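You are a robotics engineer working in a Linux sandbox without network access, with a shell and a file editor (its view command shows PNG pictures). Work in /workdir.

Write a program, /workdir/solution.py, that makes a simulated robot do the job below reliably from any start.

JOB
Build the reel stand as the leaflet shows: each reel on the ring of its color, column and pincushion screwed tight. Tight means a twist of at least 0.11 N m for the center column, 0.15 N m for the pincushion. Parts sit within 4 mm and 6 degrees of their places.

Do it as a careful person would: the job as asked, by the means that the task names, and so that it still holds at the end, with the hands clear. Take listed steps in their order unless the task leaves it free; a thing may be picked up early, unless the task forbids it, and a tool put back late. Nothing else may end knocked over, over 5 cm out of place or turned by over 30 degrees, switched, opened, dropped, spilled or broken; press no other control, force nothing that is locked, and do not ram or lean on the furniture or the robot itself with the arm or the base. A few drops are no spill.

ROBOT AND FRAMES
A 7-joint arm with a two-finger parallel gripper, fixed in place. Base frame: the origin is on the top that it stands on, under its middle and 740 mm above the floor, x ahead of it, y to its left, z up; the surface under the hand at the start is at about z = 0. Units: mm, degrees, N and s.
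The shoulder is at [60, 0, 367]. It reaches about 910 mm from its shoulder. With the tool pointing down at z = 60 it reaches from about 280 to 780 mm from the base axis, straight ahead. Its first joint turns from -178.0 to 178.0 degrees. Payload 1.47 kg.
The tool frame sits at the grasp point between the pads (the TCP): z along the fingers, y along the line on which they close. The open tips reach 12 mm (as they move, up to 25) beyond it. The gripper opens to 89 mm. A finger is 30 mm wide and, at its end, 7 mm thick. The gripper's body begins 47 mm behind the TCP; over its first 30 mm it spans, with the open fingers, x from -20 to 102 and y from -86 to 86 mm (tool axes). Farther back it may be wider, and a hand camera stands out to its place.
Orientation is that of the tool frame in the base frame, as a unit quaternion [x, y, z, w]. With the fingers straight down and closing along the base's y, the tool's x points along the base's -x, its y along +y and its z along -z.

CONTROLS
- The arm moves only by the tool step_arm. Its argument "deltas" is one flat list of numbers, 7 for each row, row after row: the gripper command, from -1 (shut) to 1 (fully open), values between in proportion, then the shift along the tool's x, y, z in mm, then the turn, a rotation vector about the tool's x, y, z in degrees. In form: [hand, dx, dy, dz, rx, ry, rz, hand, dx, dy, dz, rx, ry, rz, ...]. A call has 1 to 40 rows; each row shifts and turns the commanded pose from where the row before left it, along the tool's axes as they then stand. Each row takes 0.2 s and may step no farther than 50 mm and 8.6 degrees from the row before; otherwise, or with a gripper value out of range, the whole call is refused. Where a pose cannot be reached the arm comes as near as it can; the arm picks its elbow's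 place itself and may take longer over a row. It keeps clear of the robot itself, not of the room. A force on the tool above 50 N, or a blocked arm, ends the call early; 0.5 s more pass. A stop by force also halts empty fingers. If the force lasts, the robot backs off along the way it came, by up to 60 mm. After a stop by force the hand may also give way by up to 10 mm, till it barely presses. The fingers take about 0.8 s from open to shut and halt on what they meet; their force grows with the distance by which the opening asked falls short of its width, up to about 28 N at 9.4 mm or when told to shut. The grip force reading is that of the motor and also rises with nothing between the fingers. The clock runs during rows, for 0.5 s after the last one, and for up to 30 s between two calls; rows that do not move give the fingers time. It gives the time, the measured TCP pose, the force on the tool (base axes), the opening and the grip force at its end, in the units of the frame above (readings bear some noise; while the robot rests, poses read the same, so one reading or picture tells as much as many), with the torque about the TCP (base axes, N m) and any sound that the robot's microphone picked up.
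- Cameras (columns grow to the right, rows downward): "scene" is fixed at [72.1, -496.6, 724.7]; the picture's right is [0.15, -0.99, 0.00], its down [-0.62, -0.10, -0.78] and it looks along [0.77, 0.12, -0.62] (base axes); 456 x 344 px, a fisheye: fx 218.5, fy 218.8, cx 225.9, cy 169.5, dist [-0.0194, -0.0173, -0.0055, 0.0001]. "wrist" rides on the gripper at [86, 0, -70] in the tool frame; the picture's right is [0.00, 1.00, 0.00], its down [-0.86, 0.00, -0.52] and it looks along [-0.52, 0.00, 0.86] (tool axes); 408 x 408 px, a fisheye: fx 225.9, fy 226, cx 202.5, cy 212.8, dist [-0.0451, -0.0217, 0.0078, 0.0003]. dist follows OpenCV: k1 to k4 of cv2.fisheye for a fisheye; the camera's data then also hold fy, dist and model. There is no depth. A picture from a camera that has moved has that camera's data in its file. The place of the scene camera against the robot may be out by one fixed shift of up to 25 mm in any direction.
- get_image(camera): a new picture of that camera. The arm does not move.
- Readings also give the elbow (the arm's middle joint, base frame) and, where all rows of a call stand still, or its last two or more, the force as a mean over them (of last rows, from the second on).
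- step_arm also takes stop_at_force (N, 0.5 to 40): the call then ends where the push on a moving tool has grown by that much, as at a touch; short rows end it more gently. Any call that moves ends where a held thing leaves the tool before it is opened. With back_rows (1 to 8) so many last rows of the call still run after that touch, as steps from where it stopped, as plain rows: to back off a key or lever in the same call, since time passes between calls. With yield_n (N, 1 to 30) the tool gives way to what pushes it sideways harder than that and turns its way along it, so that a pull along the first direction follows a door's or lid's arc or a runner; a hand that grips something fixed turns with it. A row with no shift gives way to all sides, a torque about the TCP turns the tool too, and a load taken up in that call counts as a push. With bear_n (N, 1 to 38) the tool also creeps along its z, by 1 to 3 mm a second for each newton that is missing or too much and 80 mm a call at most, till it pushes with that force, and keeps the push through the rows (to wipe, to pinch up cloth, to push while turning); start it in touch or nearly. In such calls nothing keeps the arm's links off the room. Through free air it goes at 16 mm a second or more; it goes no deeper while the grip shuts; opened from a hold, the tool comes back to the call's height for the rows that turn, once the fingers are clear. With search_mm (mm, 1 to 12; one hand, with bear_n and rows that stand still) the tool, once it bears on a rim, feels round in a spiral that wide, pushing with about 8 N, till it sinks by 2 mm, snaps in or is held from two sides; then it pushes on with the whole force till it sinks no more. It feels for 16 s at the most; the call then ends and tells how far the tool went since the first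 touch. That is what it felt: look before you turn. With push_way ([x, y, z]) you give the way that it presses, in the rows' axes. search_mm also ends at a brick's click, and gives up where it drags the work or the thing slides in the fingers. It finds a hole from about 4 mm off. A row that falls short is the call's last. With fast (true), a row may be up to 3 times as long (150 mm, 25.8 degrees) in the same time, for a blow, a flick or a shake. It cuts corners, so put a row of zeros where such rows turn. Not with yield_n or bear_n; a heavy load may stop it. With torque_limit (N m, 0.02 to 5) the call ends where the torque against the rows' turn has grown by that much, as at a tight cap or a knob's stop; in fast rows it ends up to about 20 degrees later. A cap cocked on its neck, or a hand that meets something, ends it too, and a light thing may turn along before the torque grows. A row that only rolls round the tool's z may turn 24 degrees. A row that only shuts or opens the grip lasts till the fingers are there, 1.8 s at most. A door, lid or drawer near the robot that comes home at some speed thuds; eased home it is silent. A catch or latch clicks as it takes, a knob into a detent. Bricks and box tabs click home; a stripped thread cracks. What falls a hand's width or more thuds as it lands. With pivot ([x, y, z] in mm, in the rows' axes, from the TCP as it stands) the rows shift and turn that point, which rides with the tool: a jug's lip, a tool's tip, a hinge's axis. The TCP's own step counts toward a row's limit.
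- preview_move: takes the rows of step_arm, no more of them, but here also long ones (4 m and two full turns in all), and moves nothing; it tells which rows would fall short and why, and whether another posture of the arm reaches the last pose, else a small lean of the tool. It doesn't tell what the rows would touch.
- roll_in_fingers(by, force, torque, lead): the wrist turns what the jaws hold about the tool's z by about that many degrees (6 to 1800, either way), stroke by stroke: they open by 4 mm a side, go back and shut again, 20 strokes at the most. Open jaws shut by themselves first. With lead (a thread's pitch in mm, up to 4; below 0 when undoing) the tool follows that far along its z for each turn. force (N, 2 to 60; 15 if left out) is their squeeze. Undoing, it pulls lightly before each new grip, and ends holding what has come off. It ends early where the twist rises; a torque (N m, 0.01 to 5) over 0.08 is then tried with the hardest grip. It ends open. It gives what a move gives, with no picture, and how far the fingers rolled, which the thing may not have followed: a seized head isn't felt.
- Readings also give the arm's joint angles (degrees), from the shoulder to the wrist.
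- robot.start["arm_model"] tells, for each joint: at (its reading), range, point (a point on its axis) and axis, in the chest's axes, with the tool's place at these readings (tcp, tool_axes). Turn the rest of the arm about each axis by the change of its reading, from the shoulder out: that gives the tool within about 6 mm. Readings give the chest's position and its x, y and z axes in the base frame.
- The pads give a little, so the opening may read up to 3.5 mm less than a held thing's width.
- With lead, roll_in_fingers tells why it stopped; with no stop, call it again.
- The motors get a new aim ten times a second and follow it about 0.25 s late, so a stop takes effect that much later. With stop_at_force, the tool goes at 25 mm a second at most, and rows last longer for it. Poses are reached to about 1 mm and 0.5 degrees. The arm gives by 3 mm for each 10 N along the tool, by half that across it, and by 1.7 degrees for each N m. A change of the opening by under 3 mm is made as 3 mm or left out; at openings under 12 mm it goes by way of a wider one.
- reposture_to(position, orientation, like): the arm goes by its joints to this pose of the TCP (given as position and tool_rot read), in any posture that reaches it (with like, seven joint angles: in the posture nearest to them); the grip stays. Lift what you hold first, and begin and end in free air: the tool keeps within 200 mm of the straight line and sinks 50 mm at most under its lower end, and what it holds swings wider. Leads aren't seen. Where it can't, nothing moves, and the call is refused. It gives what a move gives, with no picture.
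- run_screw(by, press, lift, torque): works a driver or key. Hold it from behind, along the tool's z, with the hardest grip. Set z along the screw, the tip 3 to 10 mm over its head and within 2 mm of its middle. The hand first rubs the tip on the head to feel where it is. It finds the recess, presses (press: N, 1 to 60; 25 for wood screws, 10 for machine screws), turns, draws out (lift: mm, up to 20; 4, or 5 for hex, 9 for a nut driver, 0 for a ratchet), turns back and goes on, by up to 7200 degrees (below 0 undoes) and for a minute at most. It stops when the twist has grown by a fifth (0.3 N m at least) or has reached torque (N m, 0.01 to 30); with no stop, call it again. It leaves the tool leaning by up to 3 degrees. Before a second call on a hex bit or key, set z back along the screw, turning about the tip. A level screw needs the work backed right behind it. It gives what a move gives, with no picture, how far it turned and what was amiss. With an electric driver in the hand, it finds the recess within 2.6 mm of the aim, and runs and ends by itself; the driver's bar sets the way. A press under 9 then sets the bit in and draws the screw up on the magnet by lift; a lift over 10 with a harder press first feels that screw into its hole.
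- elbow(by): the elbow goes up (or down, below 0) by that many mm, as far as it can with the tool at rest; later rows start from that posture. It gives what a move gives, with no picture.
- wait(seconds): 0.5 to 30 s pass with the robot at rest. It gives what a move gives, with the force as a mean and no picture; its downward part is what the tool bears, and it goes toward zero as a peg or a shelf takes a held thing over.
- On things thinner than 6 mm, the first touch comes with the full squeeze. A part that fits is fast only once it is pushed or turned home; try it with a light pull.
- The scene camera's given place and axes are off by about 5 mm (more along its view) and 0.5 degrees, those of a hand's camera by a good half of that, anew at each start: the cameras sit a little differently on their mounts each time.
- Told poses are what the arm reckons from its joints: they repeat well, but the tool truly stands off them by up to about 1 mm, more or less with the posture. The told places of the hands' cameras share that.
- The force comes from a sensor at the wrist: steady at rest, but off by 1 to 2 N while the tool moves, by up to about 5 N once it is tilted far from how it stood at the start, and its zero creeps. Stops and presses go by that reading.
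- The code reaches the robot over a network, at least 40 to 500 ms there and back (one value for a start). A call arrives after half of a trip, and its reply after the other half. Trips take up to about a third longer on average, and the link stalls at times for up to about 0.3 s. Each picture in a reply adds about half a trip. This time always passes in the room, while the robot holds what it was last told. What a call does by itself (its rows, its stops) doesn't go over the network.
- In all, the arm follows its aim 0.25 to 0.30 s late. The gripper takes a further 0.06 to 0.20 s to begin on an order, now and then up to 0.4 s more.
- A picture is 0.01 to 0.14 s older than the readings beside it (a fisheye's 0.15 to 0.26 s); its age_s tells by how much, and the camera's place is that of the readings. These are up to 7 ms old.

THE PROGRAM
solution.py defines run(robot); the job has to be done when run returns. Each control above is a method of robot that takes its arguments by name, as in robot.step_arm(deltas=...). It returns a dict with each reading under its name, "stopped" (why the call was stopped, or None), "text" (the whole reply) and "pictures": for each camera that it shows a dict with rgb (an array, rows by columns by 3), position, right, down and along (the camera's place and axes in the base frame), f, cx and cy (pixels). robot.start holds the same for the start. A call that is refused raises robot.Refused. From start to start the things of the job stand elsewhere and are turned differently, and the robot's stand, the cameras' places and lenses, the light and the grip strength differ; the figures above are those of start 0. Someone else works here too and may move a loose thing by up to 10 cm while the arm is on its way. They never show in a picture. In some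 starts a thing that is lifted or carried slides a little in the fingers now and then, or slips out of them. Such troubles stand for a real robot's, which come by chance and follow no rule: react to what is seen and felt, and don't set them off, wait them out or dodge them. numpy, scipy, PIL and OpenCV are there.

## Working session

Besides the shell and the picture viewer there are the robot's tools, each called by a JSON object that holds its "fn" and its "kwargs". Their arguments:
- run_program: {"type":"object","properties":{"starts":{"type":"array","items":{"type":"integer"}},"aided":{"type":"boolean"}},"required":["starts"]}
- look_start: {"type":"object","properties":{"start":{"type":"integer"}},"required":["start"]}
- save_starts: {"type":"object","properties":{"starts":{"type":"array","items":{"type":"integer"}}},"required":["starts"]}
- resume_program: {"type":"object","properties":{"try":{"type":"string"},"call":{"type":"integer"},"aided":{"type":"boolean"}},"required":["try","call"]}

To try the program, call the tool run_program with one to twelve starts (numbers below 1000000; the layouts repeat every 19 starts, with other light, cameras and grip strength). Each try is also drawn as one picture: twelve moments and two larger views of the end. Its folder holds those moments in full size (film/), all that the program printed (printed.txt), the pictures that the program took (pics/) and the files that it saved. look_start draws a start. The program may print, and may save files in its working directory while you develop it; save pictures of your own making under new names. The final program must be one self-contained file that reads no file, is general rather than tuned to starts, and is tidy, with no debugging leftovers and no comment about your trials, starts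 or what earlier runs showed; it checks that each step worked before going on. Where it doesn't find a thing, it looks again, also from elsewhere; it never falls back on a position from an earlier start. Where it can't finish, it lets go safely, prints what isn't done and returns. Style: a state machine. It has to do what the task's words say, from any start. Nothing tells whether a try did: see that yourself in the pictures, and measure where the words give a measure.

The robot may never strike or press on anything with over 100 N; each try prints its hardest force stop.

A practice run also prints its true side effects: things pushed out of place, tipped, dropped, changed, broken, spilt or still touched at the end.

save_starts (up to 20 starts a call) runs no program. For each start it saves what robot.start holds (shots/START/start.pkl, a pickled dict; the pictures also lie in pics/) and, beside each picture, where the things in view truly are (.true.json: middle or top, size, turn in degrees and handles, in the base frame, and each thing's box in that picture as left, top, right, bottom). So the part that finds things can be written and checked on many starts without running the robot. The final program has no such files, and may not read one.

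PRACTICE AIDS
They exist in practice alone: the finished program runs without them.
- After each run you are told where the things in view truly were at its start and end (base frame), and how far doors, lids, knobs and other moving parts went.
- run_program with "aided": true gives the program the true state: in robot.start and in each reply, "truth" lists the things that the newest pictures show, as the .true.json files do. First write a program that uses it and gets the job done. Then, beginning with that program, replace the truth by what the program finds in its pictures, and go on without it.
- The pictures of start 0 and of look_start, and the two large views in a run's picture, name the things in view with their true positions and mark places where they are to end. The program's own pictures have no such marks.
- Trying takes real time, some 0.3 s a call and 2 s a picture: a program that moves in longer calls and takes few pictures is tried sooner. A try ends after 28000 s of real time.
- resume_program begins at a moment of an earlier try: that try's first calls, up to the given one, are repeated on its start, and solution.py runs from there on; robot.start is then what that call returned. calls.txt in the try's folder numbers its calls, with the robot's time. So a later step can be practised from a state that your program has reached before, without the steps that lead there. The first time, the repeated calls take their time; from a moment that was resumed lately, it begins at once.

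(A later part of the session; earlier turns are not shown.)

```bash
cd /workdir; cat src/f_find.py
```

```text
# ---------------------------------------------------------------- finding things

SLIDING = [4, 4, 0.01, 0.003, 0.003, 4]     # slack of a thing that stands flat


def agreement(views, tone, points):
    """The share of the views that show this tone at these points."""
    total, seen = 0, 0.5
    for view in views:
        pixels = view.pixels(points)
        total, seen = total + sample(view.tones[tone], pixels), seen + sample(view.usable, pixels)
    return total / seen


def floor_plan(centre, reach, step):
    """A square grid of points on the table."""
    span = np.arange(-reach, reach + 1, step)
    return combos(centre[0] + span, centre[1] + span, [0]).reshape(len(span), len(span), 3)


def edge_match(body, views, others=(), shifts=np.zeros((1, 3))):
    """How well the edges in the views follow a body's outline, up to 1, for each of some small shifts."""
    total, count = np.zeros(len(shifts)), 12
    for view in views:
        points, tangents = body.outline(view, others)
        pixels, normals = view.trace(points, tangents)
        doubled = np.stack([normals[:, 0] ** 2 - normals[:, 1] ** 2, 2 * normals.prod(1)], 1)
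        grain = sample(view.soft_grain, pixels + np.tensordot(shifts, view.pixel_rates(points), (1, 1)))
        total, count = total + (grain * doubled).sum((1, 2)), count + len(pixels)
    return total / count


def match(body, views, others=(), shifts=np.zeros((1, 3))):
    """How well the views show a body's edges and colours, from 0 to about 1, for each of some small shifts."""
    tones = {}
    for view in views:
        points, expected = body.surface(view, others)
        pixels = view.pixels(points) + np.tensordot(shifts, view.pixel_rates(points), (1, 1))
        for tone in set(expected):
            tones.setdefault(tone, []).append(sample(view.tones[tone], pixels[:, expected == tone]))
    shares = {tone: np.hstack(found).mean(1) for tone, found in tones.items()}
    colour = (shares.get(body.shape.cue[0], 0) + np.mean(list(shares.values()) or [0], 0)) / 2
    return 0.75 * edge_match(body, views, others, shifts) + 0.45 * colour


def best_views(views, point, count):
    """The nearest views that show a point."""
    return sorted((v for v in views if v.shows(point)), key=lambda v: length(v.eye - point))[:count]


def shown_twice(views, point):
    return len(best_views(views, point, 2)) > 1


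def on_bare_top(views, points):
    """How well the views agree that these points lie on the table or on a board."""
    return np.minimum(1, agreement(views, TABLE, points) + agreement(views, BROWN, points))


def amid_three(peaks, radius):
    """How well each cell of a grid lies in the middle of three peaks that are evenly spaced on a circle."""
    peaks = cv2.dilate(peaks, np.ones((2, 2)))
    shifts = (-radius * heading(np.arange(0, 360, 5))[:, :2]).round().astype(int)
    rolled = np.array([np.roll(peaks, shift, (0, 1)) for shift in shifts])
    return blur(rolled.reshape(3, -1, *peaks.shape).min(0).max(0), 0.8)


def seeds(shape, views, centre, reach, others):
    """Places where the views agree on the shape's cue, the best first."""
    tone, spot, size = shape.cue
    step = 3 if size < 6 else 6
    plan = floor_plan(centre, reach, step)
    ground = 0.2 + blur(on_bare_top(views, plan + 4 * UP), (shape.radius + 15) / step) ** 2
    levels = {round((level + heading(tilt) @ [spot[2], 0.8 * shape.radius, 0]) / 8) * 8
              for tilt, _, supports in shape.rests for level in supports}
    found = []
    for level in levels:
        share = agreement(views, tone, plan + level * UP)
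        peaks = (blur(share, size / step * 0.7) - blur(share, size / step * 3)) * ground
        if shape is PLATE:
            peaks = amid_three(peaks, 41 / step)
        for i, j in np.argwhere((peaks == cv2.dilate(peaks, np.ones((5, 5)))) & (peaks > 0.02)):
            found.append((peaks[i, j], plan[i, j] + level * UP))
    places = []
    for _, place in sorted(found, key=lambda f: -f[0])[:300]:
        if all(length((place - p)[:2]) > 10 for p in places) and all(body.gap(place) > 2 for body in others):
            places.append(place)
    return places


def settle(body, views, others=()):
    """Fits a body that is roughly placed. One that stands upright keeps its height."""
    if body.shape is PLATE:
        turned = [body.moved(0, spin * body.axis) for spin in range(0, 120, 6)]
        body = max(turned, key=lambda b: match(b, views, others)[0])
    for _ in range(2):
        body = fit(body, views, SLIDING if body.tilt < 0.5 and body.shape is not ROD else [4, 4, 2, 4, 4, 4], others)
    return body


def seat_in_fingers(part, view, place, frame, others, sag):
    """The pose of a held part, which may have slid or turned. A turn about its own axis or a slide downward, or
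    along sag (the way that was down before), is readily believed; any other change has to be plain to see."""
    slides = combos(np.arange(-9, 9.1, 1.5), [0], np.arange(-15, 24.1, 1.5)) @ frame.T
    spins = [spin * part.axis for spin in (np.arange(-16, 17, 2) if part.shape.fold else [0])]
    swings = [side * swing * frame[:, 1] for swing in (*range(3, 24, 3), *range(24, 61, 6)) for side in (-1, 1)]
    lever = part.middle - place - 10 * frame[:, 2]
    turned = [part.moved((turn(spin) - np.eye(3)) @ lever, spin) for spin in spins + swings]
    swung = np.arange(len(turned))[:, None] >= len(spins)
    moved = swung | (length(slides) > 1.6)
    scores = np.array([match(body, [view], others, slides) for body in turned])
    odd = (swung | moved & (np.minimum(angle(slides, -UP), angle(slides, sag)) > 14)) * ramp(scores, 0.9, 0.75)
    scores -= 0.002 * (length(slides) + length(np.array(spins + swings))[:, None]) * (1 + odd) + 0.04 * slides.any(1)
    scores -= odd * (0.03 + 0.012 * abs(slides @ unit(part.middle - view.eye)))
    slid = (scores - 0.08 - 0.15 * odd)[moved].max() > max(scores[~moved].max(), 0.15)
    k, j = np.unravel_index(np.where(moved == slid, scores, -1).argmax(), scores.shape)
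    part = turned[k].moved(slides[j])
    if slid:
        return fit(part, [view], [0.3, 0.1, 0.4, 0.1, 0.3, 1], others, (3, 2, 2), frame)
    return fit(part, [view], [0.1, 0.1, 0.03, 0.02, 0.05, 1], others, (3, 2, 2), frame) if part.shape.fold else part


def search(shape, seed, views, others, rests):
    """The pose of a shape that best explains the views, with its cue near the seed, and its score."""
    span = np.arange(-12, 12.1, 3 if shape.radius > 5 else 2)
    tried = []
    for tilt, count, supports in rests:
        for yaw in np.arange(count) * 360 / count / (shape.fold if shape.fold and not tilt else 1):
            frame = turn(yaw * UP) @ turn([0, tilt, 0])
            body = Body(shape, seed - frame @ shape.cue[1], frame)
            body = body.moved(-body.lowest * UP)
            for levels in [supports] if count > 1 else np.reshape(supports, (-1, 1)):
                shifts = combos(span, span, levels)
                scores = match(body, views, shifts=shifts)
                tried.append((scores.max() + 0.03 * (not tilt), body.moved(shifts[scores.argmax()])))
    fitted = []
    for _, body in sorted(tried, key=lambda t: -t[0])[:3]:
        if body.tilt > 60:
            slides = np.outer(np.linspace(-0.5, 0.5, 31) * shape.height, body.axis * [1, 1, 0])
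            body = body.moved(slides[match(body, views, others, slides).argmax()])
        body = settle(body, views, others)
        below, ring = body.middle * [1, 1, 0] + 4 * UP, heading(np.arange(0, 360, 15))
        bare = on_bare_top(views, below + (shape.radius + 22) * ring).mean()
        doubt = (body.lowest < -5) + 0.02 * (body.tilt > 3) + 0.3 * ramp(bare, 0.4, 0.1)
        if shape is THIMBLE:
            doubt += agreement(views, WHITE, below + 22 * ring).mean()
        fitted.append((match(body, views, others)[0] - doubt, body))
    return max(fitted, key=lambda f: f[0])


def find(shape, views, centre, reach, others=(), wanted=1):
    """The best matches of a shape within reach of a centre, with their scores. Its usual way to lie is tried first."""
    places, found = seeds(shape, views, centre, reach, others)[:4 + 3 * wanted], []
    for rests in (shape.rests[:1], shape.rests):
        for seed in places:
            sure = [body for score, body in found if score > shape.sure]
            if len(sure) < wanted and all(body.gap(seed) > 8 for body in sure) and best_views(views, seed, 1):
                score, body = search(shape, seed, best_views(views, seed, 4), others, rests)
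                if all(other.gap(body.middle) > -0.6 * body.gap(body.middle) for other in others):
                    found.append((score, body))
    found.sort(key=lambda f: -f[0])
    return [f for k, f in enumerate(found) if all(f[1].gap(better.middle) > 3 for _, better in found[:k])]
```

```bash
cd /workdir; cat src/g_room.py
```

```text
# ---------------------------------------------------------------- keeping clear

class Box:
    """A block, given by its middle, half of its sides, and its axes."""

    def __init__(self, middle, half, frame=np.eye(3)):
        self.middle, self.half, self.frame = np.array(middle, float), np.array(half, float), frame
        self.reach = length(self.half)

    def gap(self, points):
        over = abs((points - self.middle) @ self.frame) - self.half
        return length(np.maximum(over, 0)) + np.minimum(over.max(-1), 0)

    def hides(self, points, eye):
        start, rays = (eye - self.middle) @ self.frame, (points - eye) @ self.frame + 1e-9
        low, high = (-self.half - start) / rays, (self.half - start) / rays
        return np.maximum(np.minimum(low, high).max(-1), 0) < np.minimum(np.maximum(low, high).min(-1), 1)


PLINTH = Box([-1, 41, 84], [140, 173, 17])      # the slab that is part of the arm's base
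MAST = Box([-100, 165, 500], [40, 40, 410])     # the pole on that slab


def lookout(yaw):
    """A posture that looks out over the table, with the arm drawn in as far as the mast lets it."""
    return np.array([yaw, -29, 0, 148, 0, 41, 0]) + ramp(abs(yaw + 46), 28, 45) * np.array([0, -16, 0, 12, 0, 2, 0])


class Leaflet(Box):
    """The leaning sheet, given by the middle of its front edge and the heading in which it leans."""

    def __init__(self, front, yaw):
        leaning = turn(yaw * UP) @ turn([0, 28.4, 0])
        super().__init__(front + leaning @ [8, 0, 152], [8, 211, 152], leaning)
        self.front, self.yaw = front, yaw

    def moved(self, shift, spin):
        return Leaflet(self.middle + shift + turn(spin) @ (self.front - self.middle), self.yaw + spin[2])

    def hides(self, points, eye):
        """With a margin, so that no strip of paper is left when it is cut out of a picture."""
        return Box(self.middle, self.half + 5, self.frame).hides(points, eye)

    def fitted(self, views):
        leaflet = self
        for _ in range(2):
            leaflet = fit(leaflet, views, [8, 8, 0.01, 0.003, 0.003, 2], reaches=(9, 6, 3, 2))
        return leaflet

    def outline(self, view, others=()):
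        signs = [[-1, -1, -1], [-1, 1, -1], [-1, 1, 1], [-1, -1, 1], [-1, -1, -1]]
        corners = self.middle + (self.half * signs) @ self.frame.T
        points = np.linspace(corners[:-1], corners[1:], 32)[1:-1].reshape(-1, 3)
        keep = view.shows(points)
        return points[keep], np.tile(unit(np.diff(corners, axis=0)), (30, 1))[keep]


def find_leaflet(views, centre):
    """The leaning sheet of the leaflet's size that best fits the paper in the views."""
    plan = floor_plan(centre, 760, 8)
    paper = np.dstack([1.5 * agreement(views, PAPER, plan + h * UP) - agreement(views, TABLE, plan + h * UP)
                       for h in range(0, 241, 40)])
    middle, found = len(plan) // 2, []
    for yaw in np.arange(0, 360, 1.5):
        turned = cv2.warpAffine(paper, cv2.getRotationMatrix2D((middle, middle), -yaw, 1), paper.shape[:2])
        strip, end = cv2.blur(turned, (51, 1)), cv2.blur(turned, (5, 1))
        sheet = np.mean([np.roll(strip[..., k], -max(3 * k, 2), 0) for k in (0, *range(7))], 0)
        front = np.mean([np.roll(strip[..., 0], k, 0) for k in (1, 3)], 0)
        sides = np.mean([np.roll(end[..., k], (-3 * k, side), (0, 1)) for k in range(4) for side in (-29, 29)], 0)
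        score = sheet - 2 * np.maximum(0.3 - sheet, 0) - 0.2 * front - 0.24 * sides
        i, j = np.unravel_index(score.argmax(), score.shape)
        edge = plan[middle, middle] + turn(yaw * UP) @ [8 * (i - middle), 8 * (j - middle), 0]
        found.append((score[i, j], edge, yaw))
    return Leaflet(*max(found, key=lambda f: f[0])[1:]).fitted(views)


class Ground:
    """Where the table is bare, as the views around a centre show it."""

    def __init__(self, views, centre):
        plan = floor_plan(centre, 600, 10)
        self.corner = plan[0, 0]
        self.bare = (blur(agreement(views, TABLE, plan), 0.7) > 0.55).astype(np.float32)
        self.spots = plan[::2, ::2][cv2.erode(self.bare, np.ones((9, 9)), borderValue=0)[::2, ::2] > 0]

    def height(self, points):
        """The height that the ground may have under these points."""
        return 12 * (1 - sample(self.bare, (points - self.corner)[..., 1::-1] / 10))


def clearance(points, things, pads=0.0):
    """For each set of padded points, its least distance from the things, up to 30."""
    gaps = np.full(points.shape[:-1], 200.0)
    for thing in things:
        near = ((points - thing.middle) ** 2).sum(-1) < (thing.reach + 60) ** 2
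        gaps[near] = np.minimum(gaps[near], thing.gap(points[near]))
    return np.minimum((gaps - pads).min(-1), 30)


def hand_points(opening, held=None):
    """Points on the hand and on what it holds, in the tool frame, and a padding for each."""
    parts = [block_points(block, 6 if k in (0, 1, 4, 5) else 15) for k, block in enumerate(hand_blocks(opening))]
    pads = [np.full(len(part), 0.0 if k in (0, 1, 4, 5) else 5.0) for k, part in enumerate(parts)]
    if held:
        parts.append(held.place + held.shape.rims[:, 0] @ held.frame.T)
        pads.append(np.zeros(len(parts[-1])))
    return np.vstack(parts), np.hstack(pads)


def between_pads(held):
    """A body (tool frame) as the closing fingers leave it: centred between the pads and flat against them."""
    flat = held.axis * [1, 0, 1]
    return held.moved(-held.middle * [0, 1, 0], unit(np.cross(held.axis, flat)) * angle(held.axis, flat))


def posed(points, places, frames):
    """Points of the tool frame in the base frame, for each pose of the hand."""
    return places[:, None] + points @ frames.swapaxes(1, 2)


def tip_heights(places, frames, opening):
    """The height of the lowest corner of the finger tips, for each pose of the hand."""
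    tips = np.vstack([block_points(block, 30) for block in hand_blocks(opening)[[0, 4]]])
    return posed(tips, places, frames)[..., 2].min(1)


FIT, STAND_UP, SHIFT = range(3)             # what a part is picked up for
OVERTURNED = 110                            # a part tilted more than this is laid on its side first


class Grasp:
    """A pose of the hand at a body. Lean is the angle between the two, held the body in the tool frame."""

    def __init__(self, cost, lean, place, frame, joints, opening, body):
        self.cost, self.lean, self.place, self.frame = cost, lean, place, frame
        self.joints, self.opening, self.held = joints, opening, body.within(place, frame)


class Room:
    """What is known to stand on the table, and which poses of the arm suit it."""

    def __init__(self, chain, scene_camera):
        self.chain, self.camera = chain, Box(scene_camera, [30, 30, 30])
        self.stand = self.leaflet = self.rack = self.ground = None
        self.loose, self.walls = [], []
        self.failed = []                    # poses of the hand that did not work out

    @property
    def screens(self):
        """The fixed things that are cut out of the pictures."""
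        return [PLINTH] + [self.leaflet] * bool(self.leaflet)

    def fence(self):
        """Shuts the work place off: behind the leaflet, under the shelf over it, and far to both sides of the foot."""
        frame, foot = turn(self.leaflet.yaw * UP), self.stand.foot.place
        self.walls = [self.camera, Box(self.leaflet.front + frame @ [400, 0, 400], [200, 900, 400], frame),
                      Box(foot + frame @ [280, 0, 700], [200, 900, 100], frame),
                      *(Box(foot + frame @ [0, side * 810, 400], [900, 200, 400], frame) for side in (-1, 1))]

    def bodies(self, skip=None):
        """The parts, on the stand or loose."""
        return [body for body in (self.stand.parts if self.stand else []) + self.loose if body is not skip]

    def things(self, skip=None):
        """All that the arm has to keep clear of."""
        return [MAST] + self.screens + self.walls + [self.rack] * bool(self.rack) + self.bodies(skip)

    def arm_clearance(self, joints):
        """How far forearm and wrist keep from the table and the things on it, and the whole arm from the mast."""
        points = self.chain.forward(joints)[0]
        flange = points[:, 7] + 190 * unit(points[:, 6] - points[:, 7])
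        links = np.concatenate([np.linspace(points[:, 3], points[:, 5], 7, axis=1),
                                np.linspace(points[:, 5], flange, 3, axis=1)], 1)
        whole = np.concatenate([np.linspace(points[:, 1], points[:, 2], 6, axis=1), links], 1)
        things = [thing for thing in self.things() if thing not in (PLINTH, MAST)]
        return np.min([clearance(links, things, 58.0), links[..., 2].min(1) - 70,
                       length((whole - MAST.middle)[..., :2]).min(1) - 72], 0)

    def hand_clearance(self, places, frames, opening, skip=None):
        """The distance of the hand from the things, and of all but its finger tips from the ground."""
        hand, pads = hand_points(opening)
        points = posed(hand, places, frames)
        above = (points[..., 2] - self.ground.height(points))[:, pads > 0].min(1)
        return np.minimum(clearance(points, self.things(skip), pads), above - 3)

    def postures(self, places, frames, now):
        """Joint angles for these poses and how awkward each is; without end where it is out of reach."""
        joints, reached = self.chain.inverse(places, frames)
        cost = abs(joints - now).max(1) / 200 + (joints[:, 6] / 140) ** 8 + (joints[:, 4] / 70) ** 2
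        for shift in (0, -60 * frames[:, :, 2], np.maximum(190 - places[:, 2:], 0) * UP):
            raised, reaches = self.chain.inverse(places + shift, frames, joints)
            reached &= reaches & (raised[:, 3] > 28)
            cost += (ramp(raised[:, 3], 166, 178) + ramp(raised[:, 3], 60, 30)) / 2 + abs(raised[:, 2]) / 60
            cost += ramp(raised[:, 3], FOLDED - 3.5, FOLDED - 0.5)
        for place, frame in self.failed:
            alike = ramp(length(turn_between(frame, frames)), 30, 10)
            cost += alike * np.interp(length(places - place), [10, 25, 70, 80], [8, 4, 4, 0])
        return joints, np.where(reached & (self.arm_clearance(joints) > 8), cost, np.inf)

    def vantage(self, target, distance, floor, earlier, now, held=None, opening=OPEN):
        """A pose from which the camera sees the target, from another side than the earlier eyes did."""
        yaws, leans, more = combos(np.arange(0, 360, 20), (-35, -20, -8, 5, 20, 35), (0, 70)).T
        frames, (hand, pads) = tool_frame(yaws, leans), hand_points(opening, held)
        ways = frames @ SIGHT
        places = target - (distance + more)[:, None] * ways - frames @ CAMERA
        back = np.maximum(0, floor + 8 - posed(hand, places, frames)[..., 2].min(1)) / -ways[:, 2]
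        places = places - back[:, None] * ways
        eyes = places + frames @ CAMERA
        joints, cost = self.postures(places, frames, now)
        repeats = sum(5 * ramp(angle(ways, target - eye), 45, 0) for eye in earlier)
        cost += abs(leans) / 30 + (more + back) / 60 + repeats
        probes = target + np.array([[0, 0, 0], [12, 0, 0], [-12, 0, 0], [0, 12, 0], [0, -12, 0]])[:, None] + 0 * eyes
        for thing in self.things():
            if thing.gap(target) > 8:
                cost += sum(thing.hides(probe, eyes) for probe in probes) * (1.5 if thing in self.screens else 0.5)
        for k in np.argsort(cost)[:np.isfinite(cost).sum()]:
            if clearance(places[k] + hand @ frames[k].T, self.things(), pads) > 20:
                return places[k], frames[k], joints[k]
        raise Trouble("no place to look from")

    def route(self, start, goal, hand, pads, floor):
        """Postures for the arm to swing through from start to goal. The way is raised till it is clear; if that
        does not help, the arm is drawn in before it swings round."""
        direct = np.linspace(start, goal, int((abs(goal - start) / [45, 45, 45, 45, 90, 50, 150]).max()) + 2)
        drawn_in = np.tile([0.0, -27, 0, 160, 0, 47, 0], (len(direct), 1))
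        drawn_in[:, [0, 6]] = np.clip(direct[:, [0, 6]] + direct[:, [2, 4]], -160, 160)
        low, high = np.sort(self.chain.forward(direct)[0][[0, -1], 7, 2])
        for way, ceiling in ((direct, max(high, HIGH) + 60), (np.vstack([start, drawn_in, goal]), 520)):
            for height in np.arange(low, ceiling, 20):
                postures = np.vstack([start, self.chain.raised(way, height), goal])
                if self.is_clear(postures, hand, pads, floor):
                    return postures[1:][abs(np.diff(postures, axis=0)).max(1) > 0.3]
        raise Trouble("no clear way for the arm")

    def is_clear(self, postures, hand, pads, floor):
        """Whether the arm and its hand keep off all things while they swing through these postures.
        But for the first and the last leg, the hand also stays above the floor."""
        path = np.linspace(postures[:-1], postures[1:], 12, axis=1).reshape(-1, 7)
        links, _, frames = self.chain.forward(path)
        swept = posed(hand, links[:, 7], frames)
        if swept[12:-12, :, 2].min() < floor:
            return False
        for gaps in (self.arm_clearance(path), clearance(swept, self.walls, pads) + 20):
            if gaps.min() < min(gaps[0] - 4, gaps[-1] - 4, 5):
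                return False
        gaps = clearance(swept, [thing for thing in self.things() if thing not in self.walls], pads)
        first, last = np.minimum([gaps[0] - 3, gaps[-1] - 3], 14)
        return gaps[:12].min() > first and gaps[-12:].min() > last and gaps[12:-12].min() > max(min(first, last), 8)

    def grasps(self, body, step, views, now):
        """Ways to take a body, the best first."""
        flips = [body.axis] + [-body.axis] * (body.shape is ROD or body.shape in REELS.values())
        ways = []
        for axis in flips:
            frame = turn(bearing(axis) * UP) @ turn([0, angle(axis, UP), 0])
            widest = 150 if body.tilt > OVERTURNED and len(flips) == 1 else 90
            leans = sorted(range(-widest, widest + 1, 15), key=abs)
            yaws, leans, heights = combos(np.arange(0, 360, 10), leans, step.grips).T
            frames = frame @ tool_frame(yaws, leans)
            places = body.middle + np.outer(heights - body.shape.height / 2, axis)
            ways += [(p, f, lean, axis, step.grips.index(h)) for p, f, lean, h in zip(places, frames, leans, heights)
                     if f[2, 2] < -0.3 and abs(f[2, 1]) < (0.75 if abs(axis[2]) > 0.5 else 0.55)]
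        places, frames, leans, axes, ranks = (np.array(column) for column in zip(*ways))
        ground = body.lowest + (7 if body.shape is PLATE else 0.7 if body.shape is ROD else 2)
        rises = UP - frames[:, :, 1] * frames[:, 2:, 1]
        places += np.maximum(0, ground - tip_heights(places, frames, step.width + 6))[:, None] * rises / rises[:, 2:]
        line = body.place + np.outer(np.arange(0, 61.0 if body.shape is COLUMN else body.shape.height), body.axis)
        local = (line - places[:, None]) @ frames
        cover = ((abs(local[..., 0]) < 15) & (abs(local[..., 2] - tip_reach(step.width) + 18) < 18)).sum(1)
        joints, cost = self.postures(places, frames, now)
        cost += (abs(leans) / 25 + angle(frames[:, :, 2], -UP) / 45 + 0.2 * ranks + 2 * ramp(cover, 22, 4)
                 + 3 * abs(frames[:, 2, 1]))
        cost += 0.06 * length((places - body.middle)[:, :2]) * (abs(body.axis[2]) < 0.5)
        prints = posed(hand_points(step.width + 15)[0], places, frames)
        low = prints[..., 2] < 8
        doubt = np.zeros(low.shape)
        doubt[low] = ramp(agreement(views, TABLE, prints[low] * [1, 1, 0] + 4 * UP), 0.5, 0.2)
        cost += (8 if body.shape is ROD else 1) * doubt.max(1)
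        cost[cover < 4] = np.inf
        keep, found = np.flatnonzero(np.isfinite(cost)), []
        for opening in (min(step.width + 15, OPEN), step.width + 8):
            hand, pads = hand_points(opening)
            gaps = self.hand_clearance(places[keep], frames[keep], opening, body)
            good = (gaps > 0) & (clearance(posed(hand, places[keep], frames[keep]), [body], pads / 2) > 1)
            for k, gap in zip(keep[good], gaps[good]):
                held = Body(body.shape, body.middle - body.shape.height / 2 * axes[k],
                            body.frame if body.shape.fold else tipped(axes[k]))
                total = cost[k] + 2.5 * ramp(gap, 12, 1) + (opening < step.width + 9)
                found.append(Grasp(total, leans[k], places[k], frames[k], joints[k], opening, held))
        return sorted(found, key=lambda grasp: grasp.cost)

    def way_out(self, grasp, body):
        """The shift that frees a grasped body from under an overhang, so that it can be lifted; or None."""
        hand, pads = hand_points(grasp.opening, grasp.held)
        points, rises = grasp.place + hand @ grasp.frame.T, np.outer(np.arange(10, 100, 15), UP)[:, None]
        if clearance(points + rises, [PLINTH], pads).min() > 4:
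            return np.zeros(3)
        slides, ways = combos((12, 20, 30, 45), bearing(-grasp.frame[:, 2]) + np.array([-30, 0, 30])).T
        shifts = slides[:, None] * (heading(ways) + 0.3 * UP)
        gaps = [clearance(points + shift + rises, self.things(body), pads).min() for shift in shifts]
        return shifts[np.argmax(gaps)] if max(gaps) > 2 else None

    def placings(self, held, width, goals, now, skip=None):
        """The best of the goals (bodies) for a held part: its cost, the goal, and the hand's pose and joints there."""
        frames = np.array([goal.frame @ held.frame.T for goal in goals])
        places = np.array([goal.place for goal in goals]) - frames @ held.place
        falls = np.maximum(0, -tip_heights(places, frames, width))
        places += np.outer(falls, UP)
        joints, cost = self.postures(places, frames, now)
        gaps = self.hand_clearance(places, frames, width + 9, skip)
        cost = np.where(gaps > 0, cost + 2.5 * ramp(gaps, 12, 0) + falls / 2, np.inf)
        cost += [(goal.tilt > 60) * angle(goal.axis, (SHOULDER - goal.place) * [1, 1, 0]) / 40 for goal in goals]
        sights = np.linspace(places + frames @ CAMERA, places + frames @ held.place, 30, axis=1)[:, 10:27]
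        screens = [body for body in self.bodies(skip) if body.gap(goals[0].middle) > 6 and body.shape is not FOOT]
        cost += sum(1.2 * ramp(clearance(sights + rise * UP, screens), 12, 0) for rise in (0, 30))
        k = cost.argmin()
        return cost[k], goals[k].moved(falls[k] * UP), places[k], frames[k], joints[k]

    def home(self, step):
        """The part of a step at its final place on the stand."""
        return Body(step.shape, step.spot + step.home * UP).carried(self.stand.foot.place, self.stand.foot.frame)

    def seats(self, step):
        """The part of a step where it is let go on the stand, turned in all the ways that fit."""
        spins = range(0, 360, 120 if step.shape.fold else 10)
        return [self.home(step).moved((step.rest - step.home) * UP, spin * UP) for spin in spins]

    def berths(self, body, near, skip=None):
        """A body, tilted as it is, on the best free spots of the table between the arm's base and the wall."""
        spots, found, inward = self.ground.spots, [], heading(self.leaflet.yaw)
        room = np.min([thing.gap(spots + 25 * UP) for thing in self.things(skip)], 0)
        cost = length(spots - near) / 400 + 3 * ramp(room, 110, 30)
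        cost += 1.5 * ramp((spots - self.leaflet.front) @ inward, -60, 20)
        cost += abs(length(spots - SHOULDER * [1, 1, 0]) - (560 if body.tilt > 60 else 440)) / 80
        cost += 20 * ramp((spots - SHOULDER) @ inward, -20, -40)
        for _ in range(4):
            spot = spots[cost.argmin()]
            cost += 3 * (length(spots - spot) < 70)
            found += [body.moved((spot - body.middle) * [1, 1, 0] - body.lowest * UP, spin * UP)
                      for spin in np.arange(0, 360, 20) + bearing(SHOULDER - spot) - bearing(body.axis)]
        return found

    def goals(self, purpose, step, held, place, frame, skip=None):
        """Where a held part may go: on the stand, upright on the table, or elsewhere on the table as it lies."""
        if purpose == FIT:
            return self.seats(step)
        part = Body(held.shape, place) if purpose == STAND_UP else held.carried(place, frame)
        if part.tilt > OVERTURNED:
            leaned = [held.carried(place, tool_frame(0, lean)) for lean in range(-70, 71, 2)]
            part = min(leaned, key=lambda body: abs(body.tilt - 86))
        return self.berths(part, place, skip)

    def plan(self, body, step, views, now):
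        """The best grasp of a body, what it is taken for, and the shift that frees it; or None."""
        upright = Body(step.shape, step.grips[0] * UP, turn([180, 0, 0]))
        again = 1.5 + 3 * step.pickups + min(self.placings(upright, step.width, self.seats(step), now, body)[0], 5)
        purposes = [(FIT, 0, step.lean), (STAND_UP, again, 50 if body.shape is not ROD else -1),
                    (SHIFT, again + 2 + 4 * step.pickups, 180)]
        options = [(grasp.cost + extra, purpose, grasp) for grasp in self.grasps(body, step, views, now)
                   for purpose, extra, lean in purposes if abs(grasp.lean) <= lean]
        best, tried = (np.inf,), set()
        for cost, purpose, grasp in sorted(options, key=lambda option: option[0]):
            kind = (purpose, grasp.lean, round(grasp.held.place[2] / 3))
            if cost < best[0] and kind not in tried and (shift := self.way_out(grasp, body)) is not None:
                tried.add(kind)
                goals = self.goals(purpose, step, grasp.held, grasp.place, grasp.frame, body)
                cost += self.placings(grasp.held, step.width, goals, now, body)[0]
                best = min(best, (cost, grasp, purpose, shift), key=lambda plan: plan[0])
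        return best[1:] if best[0] < np.inf else None

    def presses(self, body, now):
        """Poses of the shut hand with its tips on top of a body, their joints, and how awkward each is."""
        lying, crests = body.tilt > 60, []
        for along in (0, -0.3, 0.3) if lying else (0,):
            plumb = body.middle + along * body.shape.height * body.axis + np.outer(np.arange(0, body.reach, 0.5), UP)
            crests.append(plumb[body.gap(plumb) < 0.5][-1])
        which, yaws, leans, sides = combos(range(len(crests)), np.arange(0, 360, 20),
                                           (0, -20, 20, -40, 40, -60, 60), (0, -4, 4)).T
        frames, touch = tool_frame(yaws, leans), np.c_[-15 * np.sign(leans), sides, tip_reach(0) + 0 * sides]
        places = np.array(crests)[which.astype(int)] - (frames @ touch[..., None])[..., 0]
        joints, cost = self.postures(places, frames, now)
        gaps = self.hand_clearance(places, frames, 0, body)
        cost += abs(leans) / 15 + abs(sides) / 4 + (which > 0) + 2 * ramp(gaps, 8, 0)
        keep = (gaps > 0) & np.isfinite(cost)
        return places[keep], frames[keep], joints[keep], cost[keep]

    def tug(self, body, now):
        """The press and the shift that best drag a body into the open.
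        A body that lies rolls by half of a sideways shift."""
        places, frames, joints, cost = self.presses(body, now)
        spans, ways = combos((26, 40, 60), np.arange(0, 360, 20) + bearing(body.axis)).T
        shifts = spans[:, None] * heading(ways)
        rolls = (shifts - np.outer(shifts @ body.axis, body.axis)) * (body.tilt > 60)
        rims = body.place + body.shape.rims[::7, 0] @ body.frame.T + (shifts - rolls / 2)[:, None]
        room = np.min([thing.gap(rims) for thing in self.things(body)], 0).clip(max=30)
        room += 50 * ramp(length((rims - SHOULDER)[..., :2]), 100, 240)
        room -= self.ground.height(rims) * 4 / body.shape.radius
        cost = cost[:, None] + abs(frames[:, :, 1] @ rolls.T) / 10 + spans / 30 - (room.mean(1) + room.min(1)) / 3
        cost += 100 * (length(rolls) > 27)
        for k, j in zip(*np.unravel_index(cost.argsort(axis=None)[:300], cost.shape)):
            way = places[k] + np.outer((0.3, 0.6, 1), shifts[j])
            if self.hand_clearance(way, frames[[k] * 3], 0, body).min() > 0:
                return places[k], frames[k], joints[k], shifts[j]
        raise Trouble("the hand cannot get at it")
```

```bash
cd /workdir; sed -n 1,330p src/h_job.py
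```

```text
# ---------------------------------------------------------------- the job

NUDGES = [(0, 0), (0, 0), (1, 0), (-1, 0), (0, 1), (0, -1), (2, 0), (-2, 0),       # where a hole is felt for
          (1.2, 1.2), (-1.2, -1.2), (1.2, -1.2), (-1.2, 1.2)]
AROUND = [(0, -230), (0, 230), (0, 0), (-200, -300), (-200, 300),                  # where a part is looked for,
          (0, 480), (0, -480), (220, 200), (-250, 0)]                              # in the foot's frame
LONG = 50                                   # a part that goes on farther than this runs down a rod
STRAIGHT = 13.5                             # a wrist that is bent less than this is nearly straight
PATIENCE = 10                               # failures in one step before the job is given up


class Job:
    """The state machine. Each state is a method that returns the next one."""

    def __init__(self, robot):
        self.robot, self.arm = robot, Arm(robot)
        self.room, self.steps = Room(self.arm.chain, robot.start["pictures"]["scene"]["position"]), leaflet_steps()
        self.mount = np.zeros(6)            # the wrist camera's shift and turn on its mount
        self.hue = None                     # the hue of the table top in its pictures
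        self.floor = HIGH                   # the height above which the hand travels
        self.views = []                     # the views that the next state builds on
        self.part = self.held = None        # the part in work: on the table, and in the tool frame
        self.sag = UP                       # which way was down, in the tool frame, when it was last seen there
        self.purpose, self.misses = FIT, 0  # what it is picked up for, and how often the fingers did not get it
        self.haunts, self.blanks = [], []   # where the part is still to be sought, and where it was not

    def run(self):
        state = self.find_foot
        while state:
            try:
                state = state()
            except Exception as trouble:    # a refused call or a fit that breaks down is a failure like any other
                state = None if state == self.park else self.note(trouble)
        print(f"Not done: {', '.join(step.name for step in self.steps)}." if self.steps else "The reel stand is built.")

    @property
    def step(self):
        return self.steps[0]

    def note(self, trouble):
        """Counts a failure and picks the state that deals with it."""
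        if not self.steps:
            print(f"The last look at the stand failed: {trouble}.")
            return self.park
        print(f"{self.step.name}: {trouble}")
        self.step.failures += 1
        if self.step.failures < PATIENCE:
            return self.recover
        return self.give_up if self.step.failures < PATIENCE + 4 else self.park

    # -- moving and looking

    def go(self, place, frame, like):
        """Rises, swings over and sinks to a pose, feeling for what may be in the way."""
        arm = self.arm
        self.room.failed.append((place, frame))
        hand, pads = hand_points(arm.width, self.held)
        above = np.clip(self.floor - (place + hand @ frame.T)[:, 2].min(), 0, 50) * UP
        joints = arm.chain.inverse((place + above)[None], frame[None], like[None])[0][0]
        arm.swing(self.room.route(arm.joints, joints, hand, pads, self.floor))
        if not arm.near(place, frame) and arm.feel(place, 7, 5, frame):
            raise Trouble("something is in the hand's way")
        self.room.failed.pop()

    def snap(self):
        """A view from where the hand is, once it is at rest."""
        self.arm.rest()
        return View(self.robot.get_image(camera="wrist")["pictures"]["wrist"], self.arm.width, self.mount, self.hue)

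    def inspect(self, target, count, distance=170, screened=True):
        """Views of a place from several sides."""
        arm, views = self.arm, []
        if not self.held and arm.hand < 1:
            arm.rise(CRUISE + 50)
            arm.grip(OPEN)
        for _ in range(count):
            earlier = [view.eye for view in views]
            self.go(*self.room.vantage(target, distance, self.floor, earlier, arm.joints, self.held, arm.width))
            views.append(self.snap().cut_out(self.room.screens) if screened else self.snap())
        return views

    def refit_stand(self, views, others=()):
        """Brings the stand's pose up to date; false if it is no longer there."""
        others, stand = [*others, *self.room.loose], self.room.stand
        stand = fit(stand, views, [2, 2, 0.01, 0.003, 0.003, 2], others, (4, 2, 2))
        if match(stand, views, others)[0] < 0.42:
            return False
        self.room.stand = stand
        return True

    def leaning(self, rod, views, others):
        """A rod in its hole in the foot, leaning as the views show it."""
        foot = self.room.stand.foot
        holes = [foot.place + foot.frame @ at + 10 * UP for at in RINGS.values()]
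        hole = min(holes, key=lambda hole: length(hole - rod.place))
        leans = [Body(ROD, hole, turn(lean)) for lean in combos(*[np.arange(-6, 7, 1.5)] * 2, [0]) if length(lean) < 7]
        rod = max(leans, key=lambda body: match(body, views, others)[0] - 0.01 * body.tilt)
        return fit(rod, views, [0.3, 0.3, 0.05, 0.5, 0.5, 0.01], others, (2, 2))

    def refit_rods(self, views):
        """Brings the lean of the rods in the foot up to date."""
        parts = self.room.stand.parts
        self.room.stand = Stand([self.leaning(part, views, [other for other in parts if other is not part])
                                 if part.shape is ROD else part for part in parts])

    def refind_stand(self):
        """Finds the stand again after it was moved."""
        stand = self.room.stand
        views = self.inspect(stand.middle, 3, 300)
        span = combos(np.arange(-12, 13, 3), np.arange(-12, 13, 3), [0])
        tried = [stand] + [stand.moved(foot.middle - stand.middle, turn_between(stand.foot.frame, foot.frame))
                           for _, foot in find(FOOT, views, stand.middle, 200, wanted=2)]
        tried = [s.moved(span[match(s, views, (), span).argmax()]) for s in tried]
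        self.room.stand = max((fit(s, views, SLIDING) for s in tried), key=lambda s: match(s, views)[0])
        if not self.refit_stand(views):
            raise Trouble("the stand is not to be seen")

    def spot(self, shape, views, centre, reach, wanted=1):
        """The best matches of a shape between the things that are known."""
        return find(shape, views, centre, reach, self.room.bodies() + self.room.screens, wanted)

    def look_around(self, body, views):
        """Notes a part as loose if the views show it near the place where it was missed."""
        for score, found in self.spot(body.shape, views, body.middle, 130)[:1]:
            if score > 0.8 * body.shape.sure:
                self.room.loose.append(found)

    def refit_loose(self, views, centre):
        """Brings the poses of the loose parts near a centre up to date, and forgets those that are gone."""
        room = self.room
        for body in [b for b in room.loose if length(b.middle - centre) < 170 and shown_twice(views, b.middle)]:
            room.loose.remove(body)
            others, near = room.bodies(), best_views(views, body.middle, 3)
            settled = settle(body, near, others)
            if match(settled, near, others)[0] > 0.65 * body.shape.sure:
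                room.loose.append(settled)
            else:
                self.look_around(body, views)

    def in_hand(self):
        """The held part where it now is."""
        return self.held.carried(self.arm.place, self.arm.frame)

    def refit_held(self, view):
        """Finds how the part sits in the fingers, and returns it where it now is."""
        arm = self.arm
        if arm.width < self.step.width - 4:
            raise Trouble("it slipped out of the fingers")
        part = seat_in_fingers(self.in_hand(), view, arm.place, arm.frame, self.room.stand.parts, arm.frame @ self.sag)
        self.held, self.sag = part.within(arm.place, arm.frame), -UP @ arm.frame
        return part

    def hold_at(self, goal, shift=0):
        """The hand's pose that puts the held part at a goal."""
        frame = goal.frame @ self.held.frame.T
        return goal.place + shift - frame @ self.held.place, frame

    def let_go(self):
        """Opens the fingers and draws them back."""
        arm = self.arm
        self.held = None
        arm.grip(max(self.step.width + 9, arm.width))
        arm.follow([(arm.place - 50 * arm.frame[:, 2], arm.aim[1])], 12)

    # -- states: getting to know the table

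    def find_foot(self):
        """Looks down from a fan of high poses till the foot and the leaflet are found."""
        arm, room = self.arm, self.room
        around = bearing(arm.place - SHOULDER)
        yaws = [yaw for yaw in around % 30 + np.arange(-150, 121, 30) if abs(yaw) < 125]
        room.stand, room.leaflet, room.walls, self.floor = None, None, [], HIGH
        self.hue = table_hue([self.robot.start["pictures"]["wrist"]["rgb"], *(view.rgb for view in self.views)])
        arm.rise(HIGH - 40)
        self.views = [self.snap()]
        if abs(arm.joints[0] - around) > 20:
            arm.swing(arm.chain.raised(np.linspace(arm.joints, [around, -10, 0, 130, 0, 58, 0], 5)[1:], HIGH - 20))
        while yaws:
            yaw = min(yaws, key=lambda a: abs(a - around) + 0.2 * abs(a))
            yaws.remove(yaw)
            legs = int(abs(yaw - arm.joints[0]) / 32) + 1
            arm.swing([lookout(a) for a in np.linspace(arm.joints[0], yaw, legs + 1)[1:]])
            self.views.append(self.snap())
            if len(self.views) > 2 and not room.stand:
                for score, foot in find(FOOT, self.views, SHOULDER, 760)[:1]:
                    if score > FOOT.sure and shown_twice(self.views, foot.top):
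                        room.stand, around = Stand([foot]), bearing(foot.place + 170 * foot.frame[:, 0] - SHOULDER)
                        across = foot.frame[:, 1]
                        yaws = [a for a in yaws if abs((SHOULDER + 400 * heading(a) - foot.place) @ across) < 570]
            if len(self.views) > 3 and room.stand:
                leaflet = find_leaflet(self.views, room.stand.middle * [1, 1, 0])
                enough = 0.6 if any(abs(a - around) < 60 for a in yaws) else 0.4
                if edge_match(leaflet, self.views)[0] > enough and shown_twice(self.views, leaflet.front):
                    room.leaflet = leaflet
                    room.fence()
                    break
        if not room.leaflet:
            raise Trouble(f"the {'leaflet' if room.stand else 'foot'} is not to be seen")
        self.floor = CRUISE
        return self.measure_foot

    def measure_foot(self):
        """Close views of the foot give its pose, the camera's seat on its mount and the leaflet's edge."""
        room, foot = self.room, self.room.stand.foot
        near = self.inspect(foot.top, 4, screened=False)
        if match(settle(foot, near), near)[0] < 0.6:
            raise Trouble("the foot is not where it was")
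        foot = settle(foot, near)
        wide = [view for view in self.views if match(settle(foot, [view]), [view])[0] > 0.7]
        self.mount, foot, error = calibrate(foot, near + wide, self.mount)
        if error > 0.45:
            raise Trouble("the views of the foot do not agree")
        room.stand, self.views = Stand([foot]), near + self.views
        for view in self.views:
            view.remount(self.mount)
        self.views += self.inspect(room.leaflet.front, 1, 260, screened=False)
        room.leaflet = room.leaflet.fitted(self.views)
        room.fence()
        return self.survey

    def survey(self):
        """Finds the parts on both sides of the foot, and the bare places on the table."""
        room, foot = self.room, self.room.stand.foot
        views = [view.cut_out(room.screens) for view in self.views]
        for side in (-230, 230):
            views += self.inspect(foot.place + side * foot.frame[:, 1], 3, 300)
        room.loose = []
        for shape in (CUSHION, PLATE, *REELS.values(), ROD, COLUMN, THIMBLE):
            wanted = 3 if shape is ROD else 1
            found = self.spot(shape, views, foot.place, 500, wanted)
            for k, (score, body) in enumerate(found):
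                close_second = shape is THIMBLE and score > found[0][0] - 0.1
                if score > 0.65 * shape.sure and (k < wanted or close_second):
                    room.loose.append(body)
        rods = np.array([body.place for body in room.loose if body.shape is ROD and body.tilt < 10]).reshape(-1, 3)
        if len(rods) > 1:
            row = max((a - b for a in rods for b in rods), key=length)
            half = [min(length(row), 100) / 2 + 28, 14, 16]
            room.rack = Box(rods.mean(0) * [1, 1, 0] + 16 * UP, half, turn(bearing(row) * UP))
        room.ground = Ground(views, foot.place)
        return self.begin_step

    # -- states: fetching a part

    def begin_step(self):
        """Starts the search for the part of the next step afresh."""
        if not self.steps:
            return self.review
        foot = self.room.stand.foot
        self.haunts, self.blanks = [foot.place + foot.frame @ [x, y, 0] for x, y in AROUND], []
        return self.locate

    def locate(self):
        """Looks closely at the place where the part is thought to be."""
        room, shape = self.room, self.step.shape
        guesses = [body for body in room.loose if body.shape is shape]
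        if not guesses:
            return self.seek
        distances = [length(body.middle - room.stand.middle) for body in guesses]
        guess = guesses[np.argmin([far + 9 * body.tilt * (far > 100) for body, far in zip(guesses, distances)])]
        views = self.views = self.inspect(guess.middle, 3)
        room.loose.remove(guess)
        self.refit_loose(views, guess.middle)
        if length(guess.middle - room.stand.middle) < 190 and not self.refit_stand(views):
            self.refind_stand()
        for score, self.part in self.spot(shape, views, guess.middle, 130)[:1]:
            moved = length(self.part.middle - guess.middle)
            if score > shape.sure * (0.9 - 0.03 * self.step.failures - 0.25 * ramp(moved, 8, 4)):
                room.loose.append(self.part)
                return self.pick if moved < 45 else self.locate
        self.blanks.append(guess.middle)
        if len(self.blanks) == 1:
            self.haunts.insert(0, guess.middle * [1, 1, 0])
        return self.locate

    def seek(self):
        """Searches the next piece of the table for the part."""
        room, shape = self.room, self.step.shape
        if not self.haunts:
            raise Trouble("it is not to be seen")
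        centre = self.haunts.pop(0)
        try:
            views = self.inspect(centre, 3, 260)
        except Trouble:
            return self.seek
        for score, body in self.spot(shape, views, centre, 300, 2):
            fresh = all(length(body.middle - blank) > 20 for blank in self.blanks)
            if fresh and score > shape.sure * (0.65 - 0.03 * self.step.failures):
                room.loose.append(body)
                break
        return self.locate

    def pick(self):
        """Takes the part, after a last look that it is still there."""
        arm, room, step = self.arm, self.room, self.step
        plan = room.plan(self.part, step, self.views, arm.joints) if self.misses < 2 else None
        step.pickups += 1
        if step.pickups > PATIENCE:
            raise Trouble("it does not come to lie well")
        if not plan:
            return self.drag
        grasp, self.purpose, way_out = plan
        arm.grip(grasp.opening)
        ahead = grasp.frame[:, 2]
        self.go(grasp.place - 45 * ahead, grasp.frame, grasp.joints)
        view, others = self.snap(), room.bodies(self.part)
        seen = fit(self.part, [view], [0.5, 0.5, 0.01, 0.003, 0.003, 0.3], others)
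        place = grasp.place + seen.middle - self.part.middle
        enough = 0.5 * step.shape.sure / (1 + step.failures)
        if match(seen, [view], others)[0] < enough or length(place - grasp.place) > 3.5:
            raise Trouble("it has moved")
        room.failed.append((grasp.place, grasp.frame))
        self.misses += 1
        low = step.shape is ROD and self.part.tilt > 60     # so low that the tips have to go right down beside it
        if arm.feel(place - 2 * low * UP, 4, 4, grasp.frame):
            if length(arm.place - place) > 12:
                raise Trouble("the fingers met something above it")
            if not low:
                arm.move(arm.place - (1.5 + tip_reach(step.width) - tip_reach(grasp.opening)) * ahead)
        arm.grip(0)
        if abs(arm.width - step.width) > 3:
            arm.grip(grasp.opening)
            raise Trouble("the fingers missed it")
        self.held = between_pads(grasp.held.carried(place, grasp.frame).within(arm.place, arm.frame))
        self.sag, self.misses = -UP @ arm.frame, 0
        room.loose = [body for body in room.loose if body.shape is not step.shape or
                      step.shape is ROD and body is not self.part]
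        room.failed.pop()
        if way_out.any():
            arm.move(arm.place + way_out, step=6)
```

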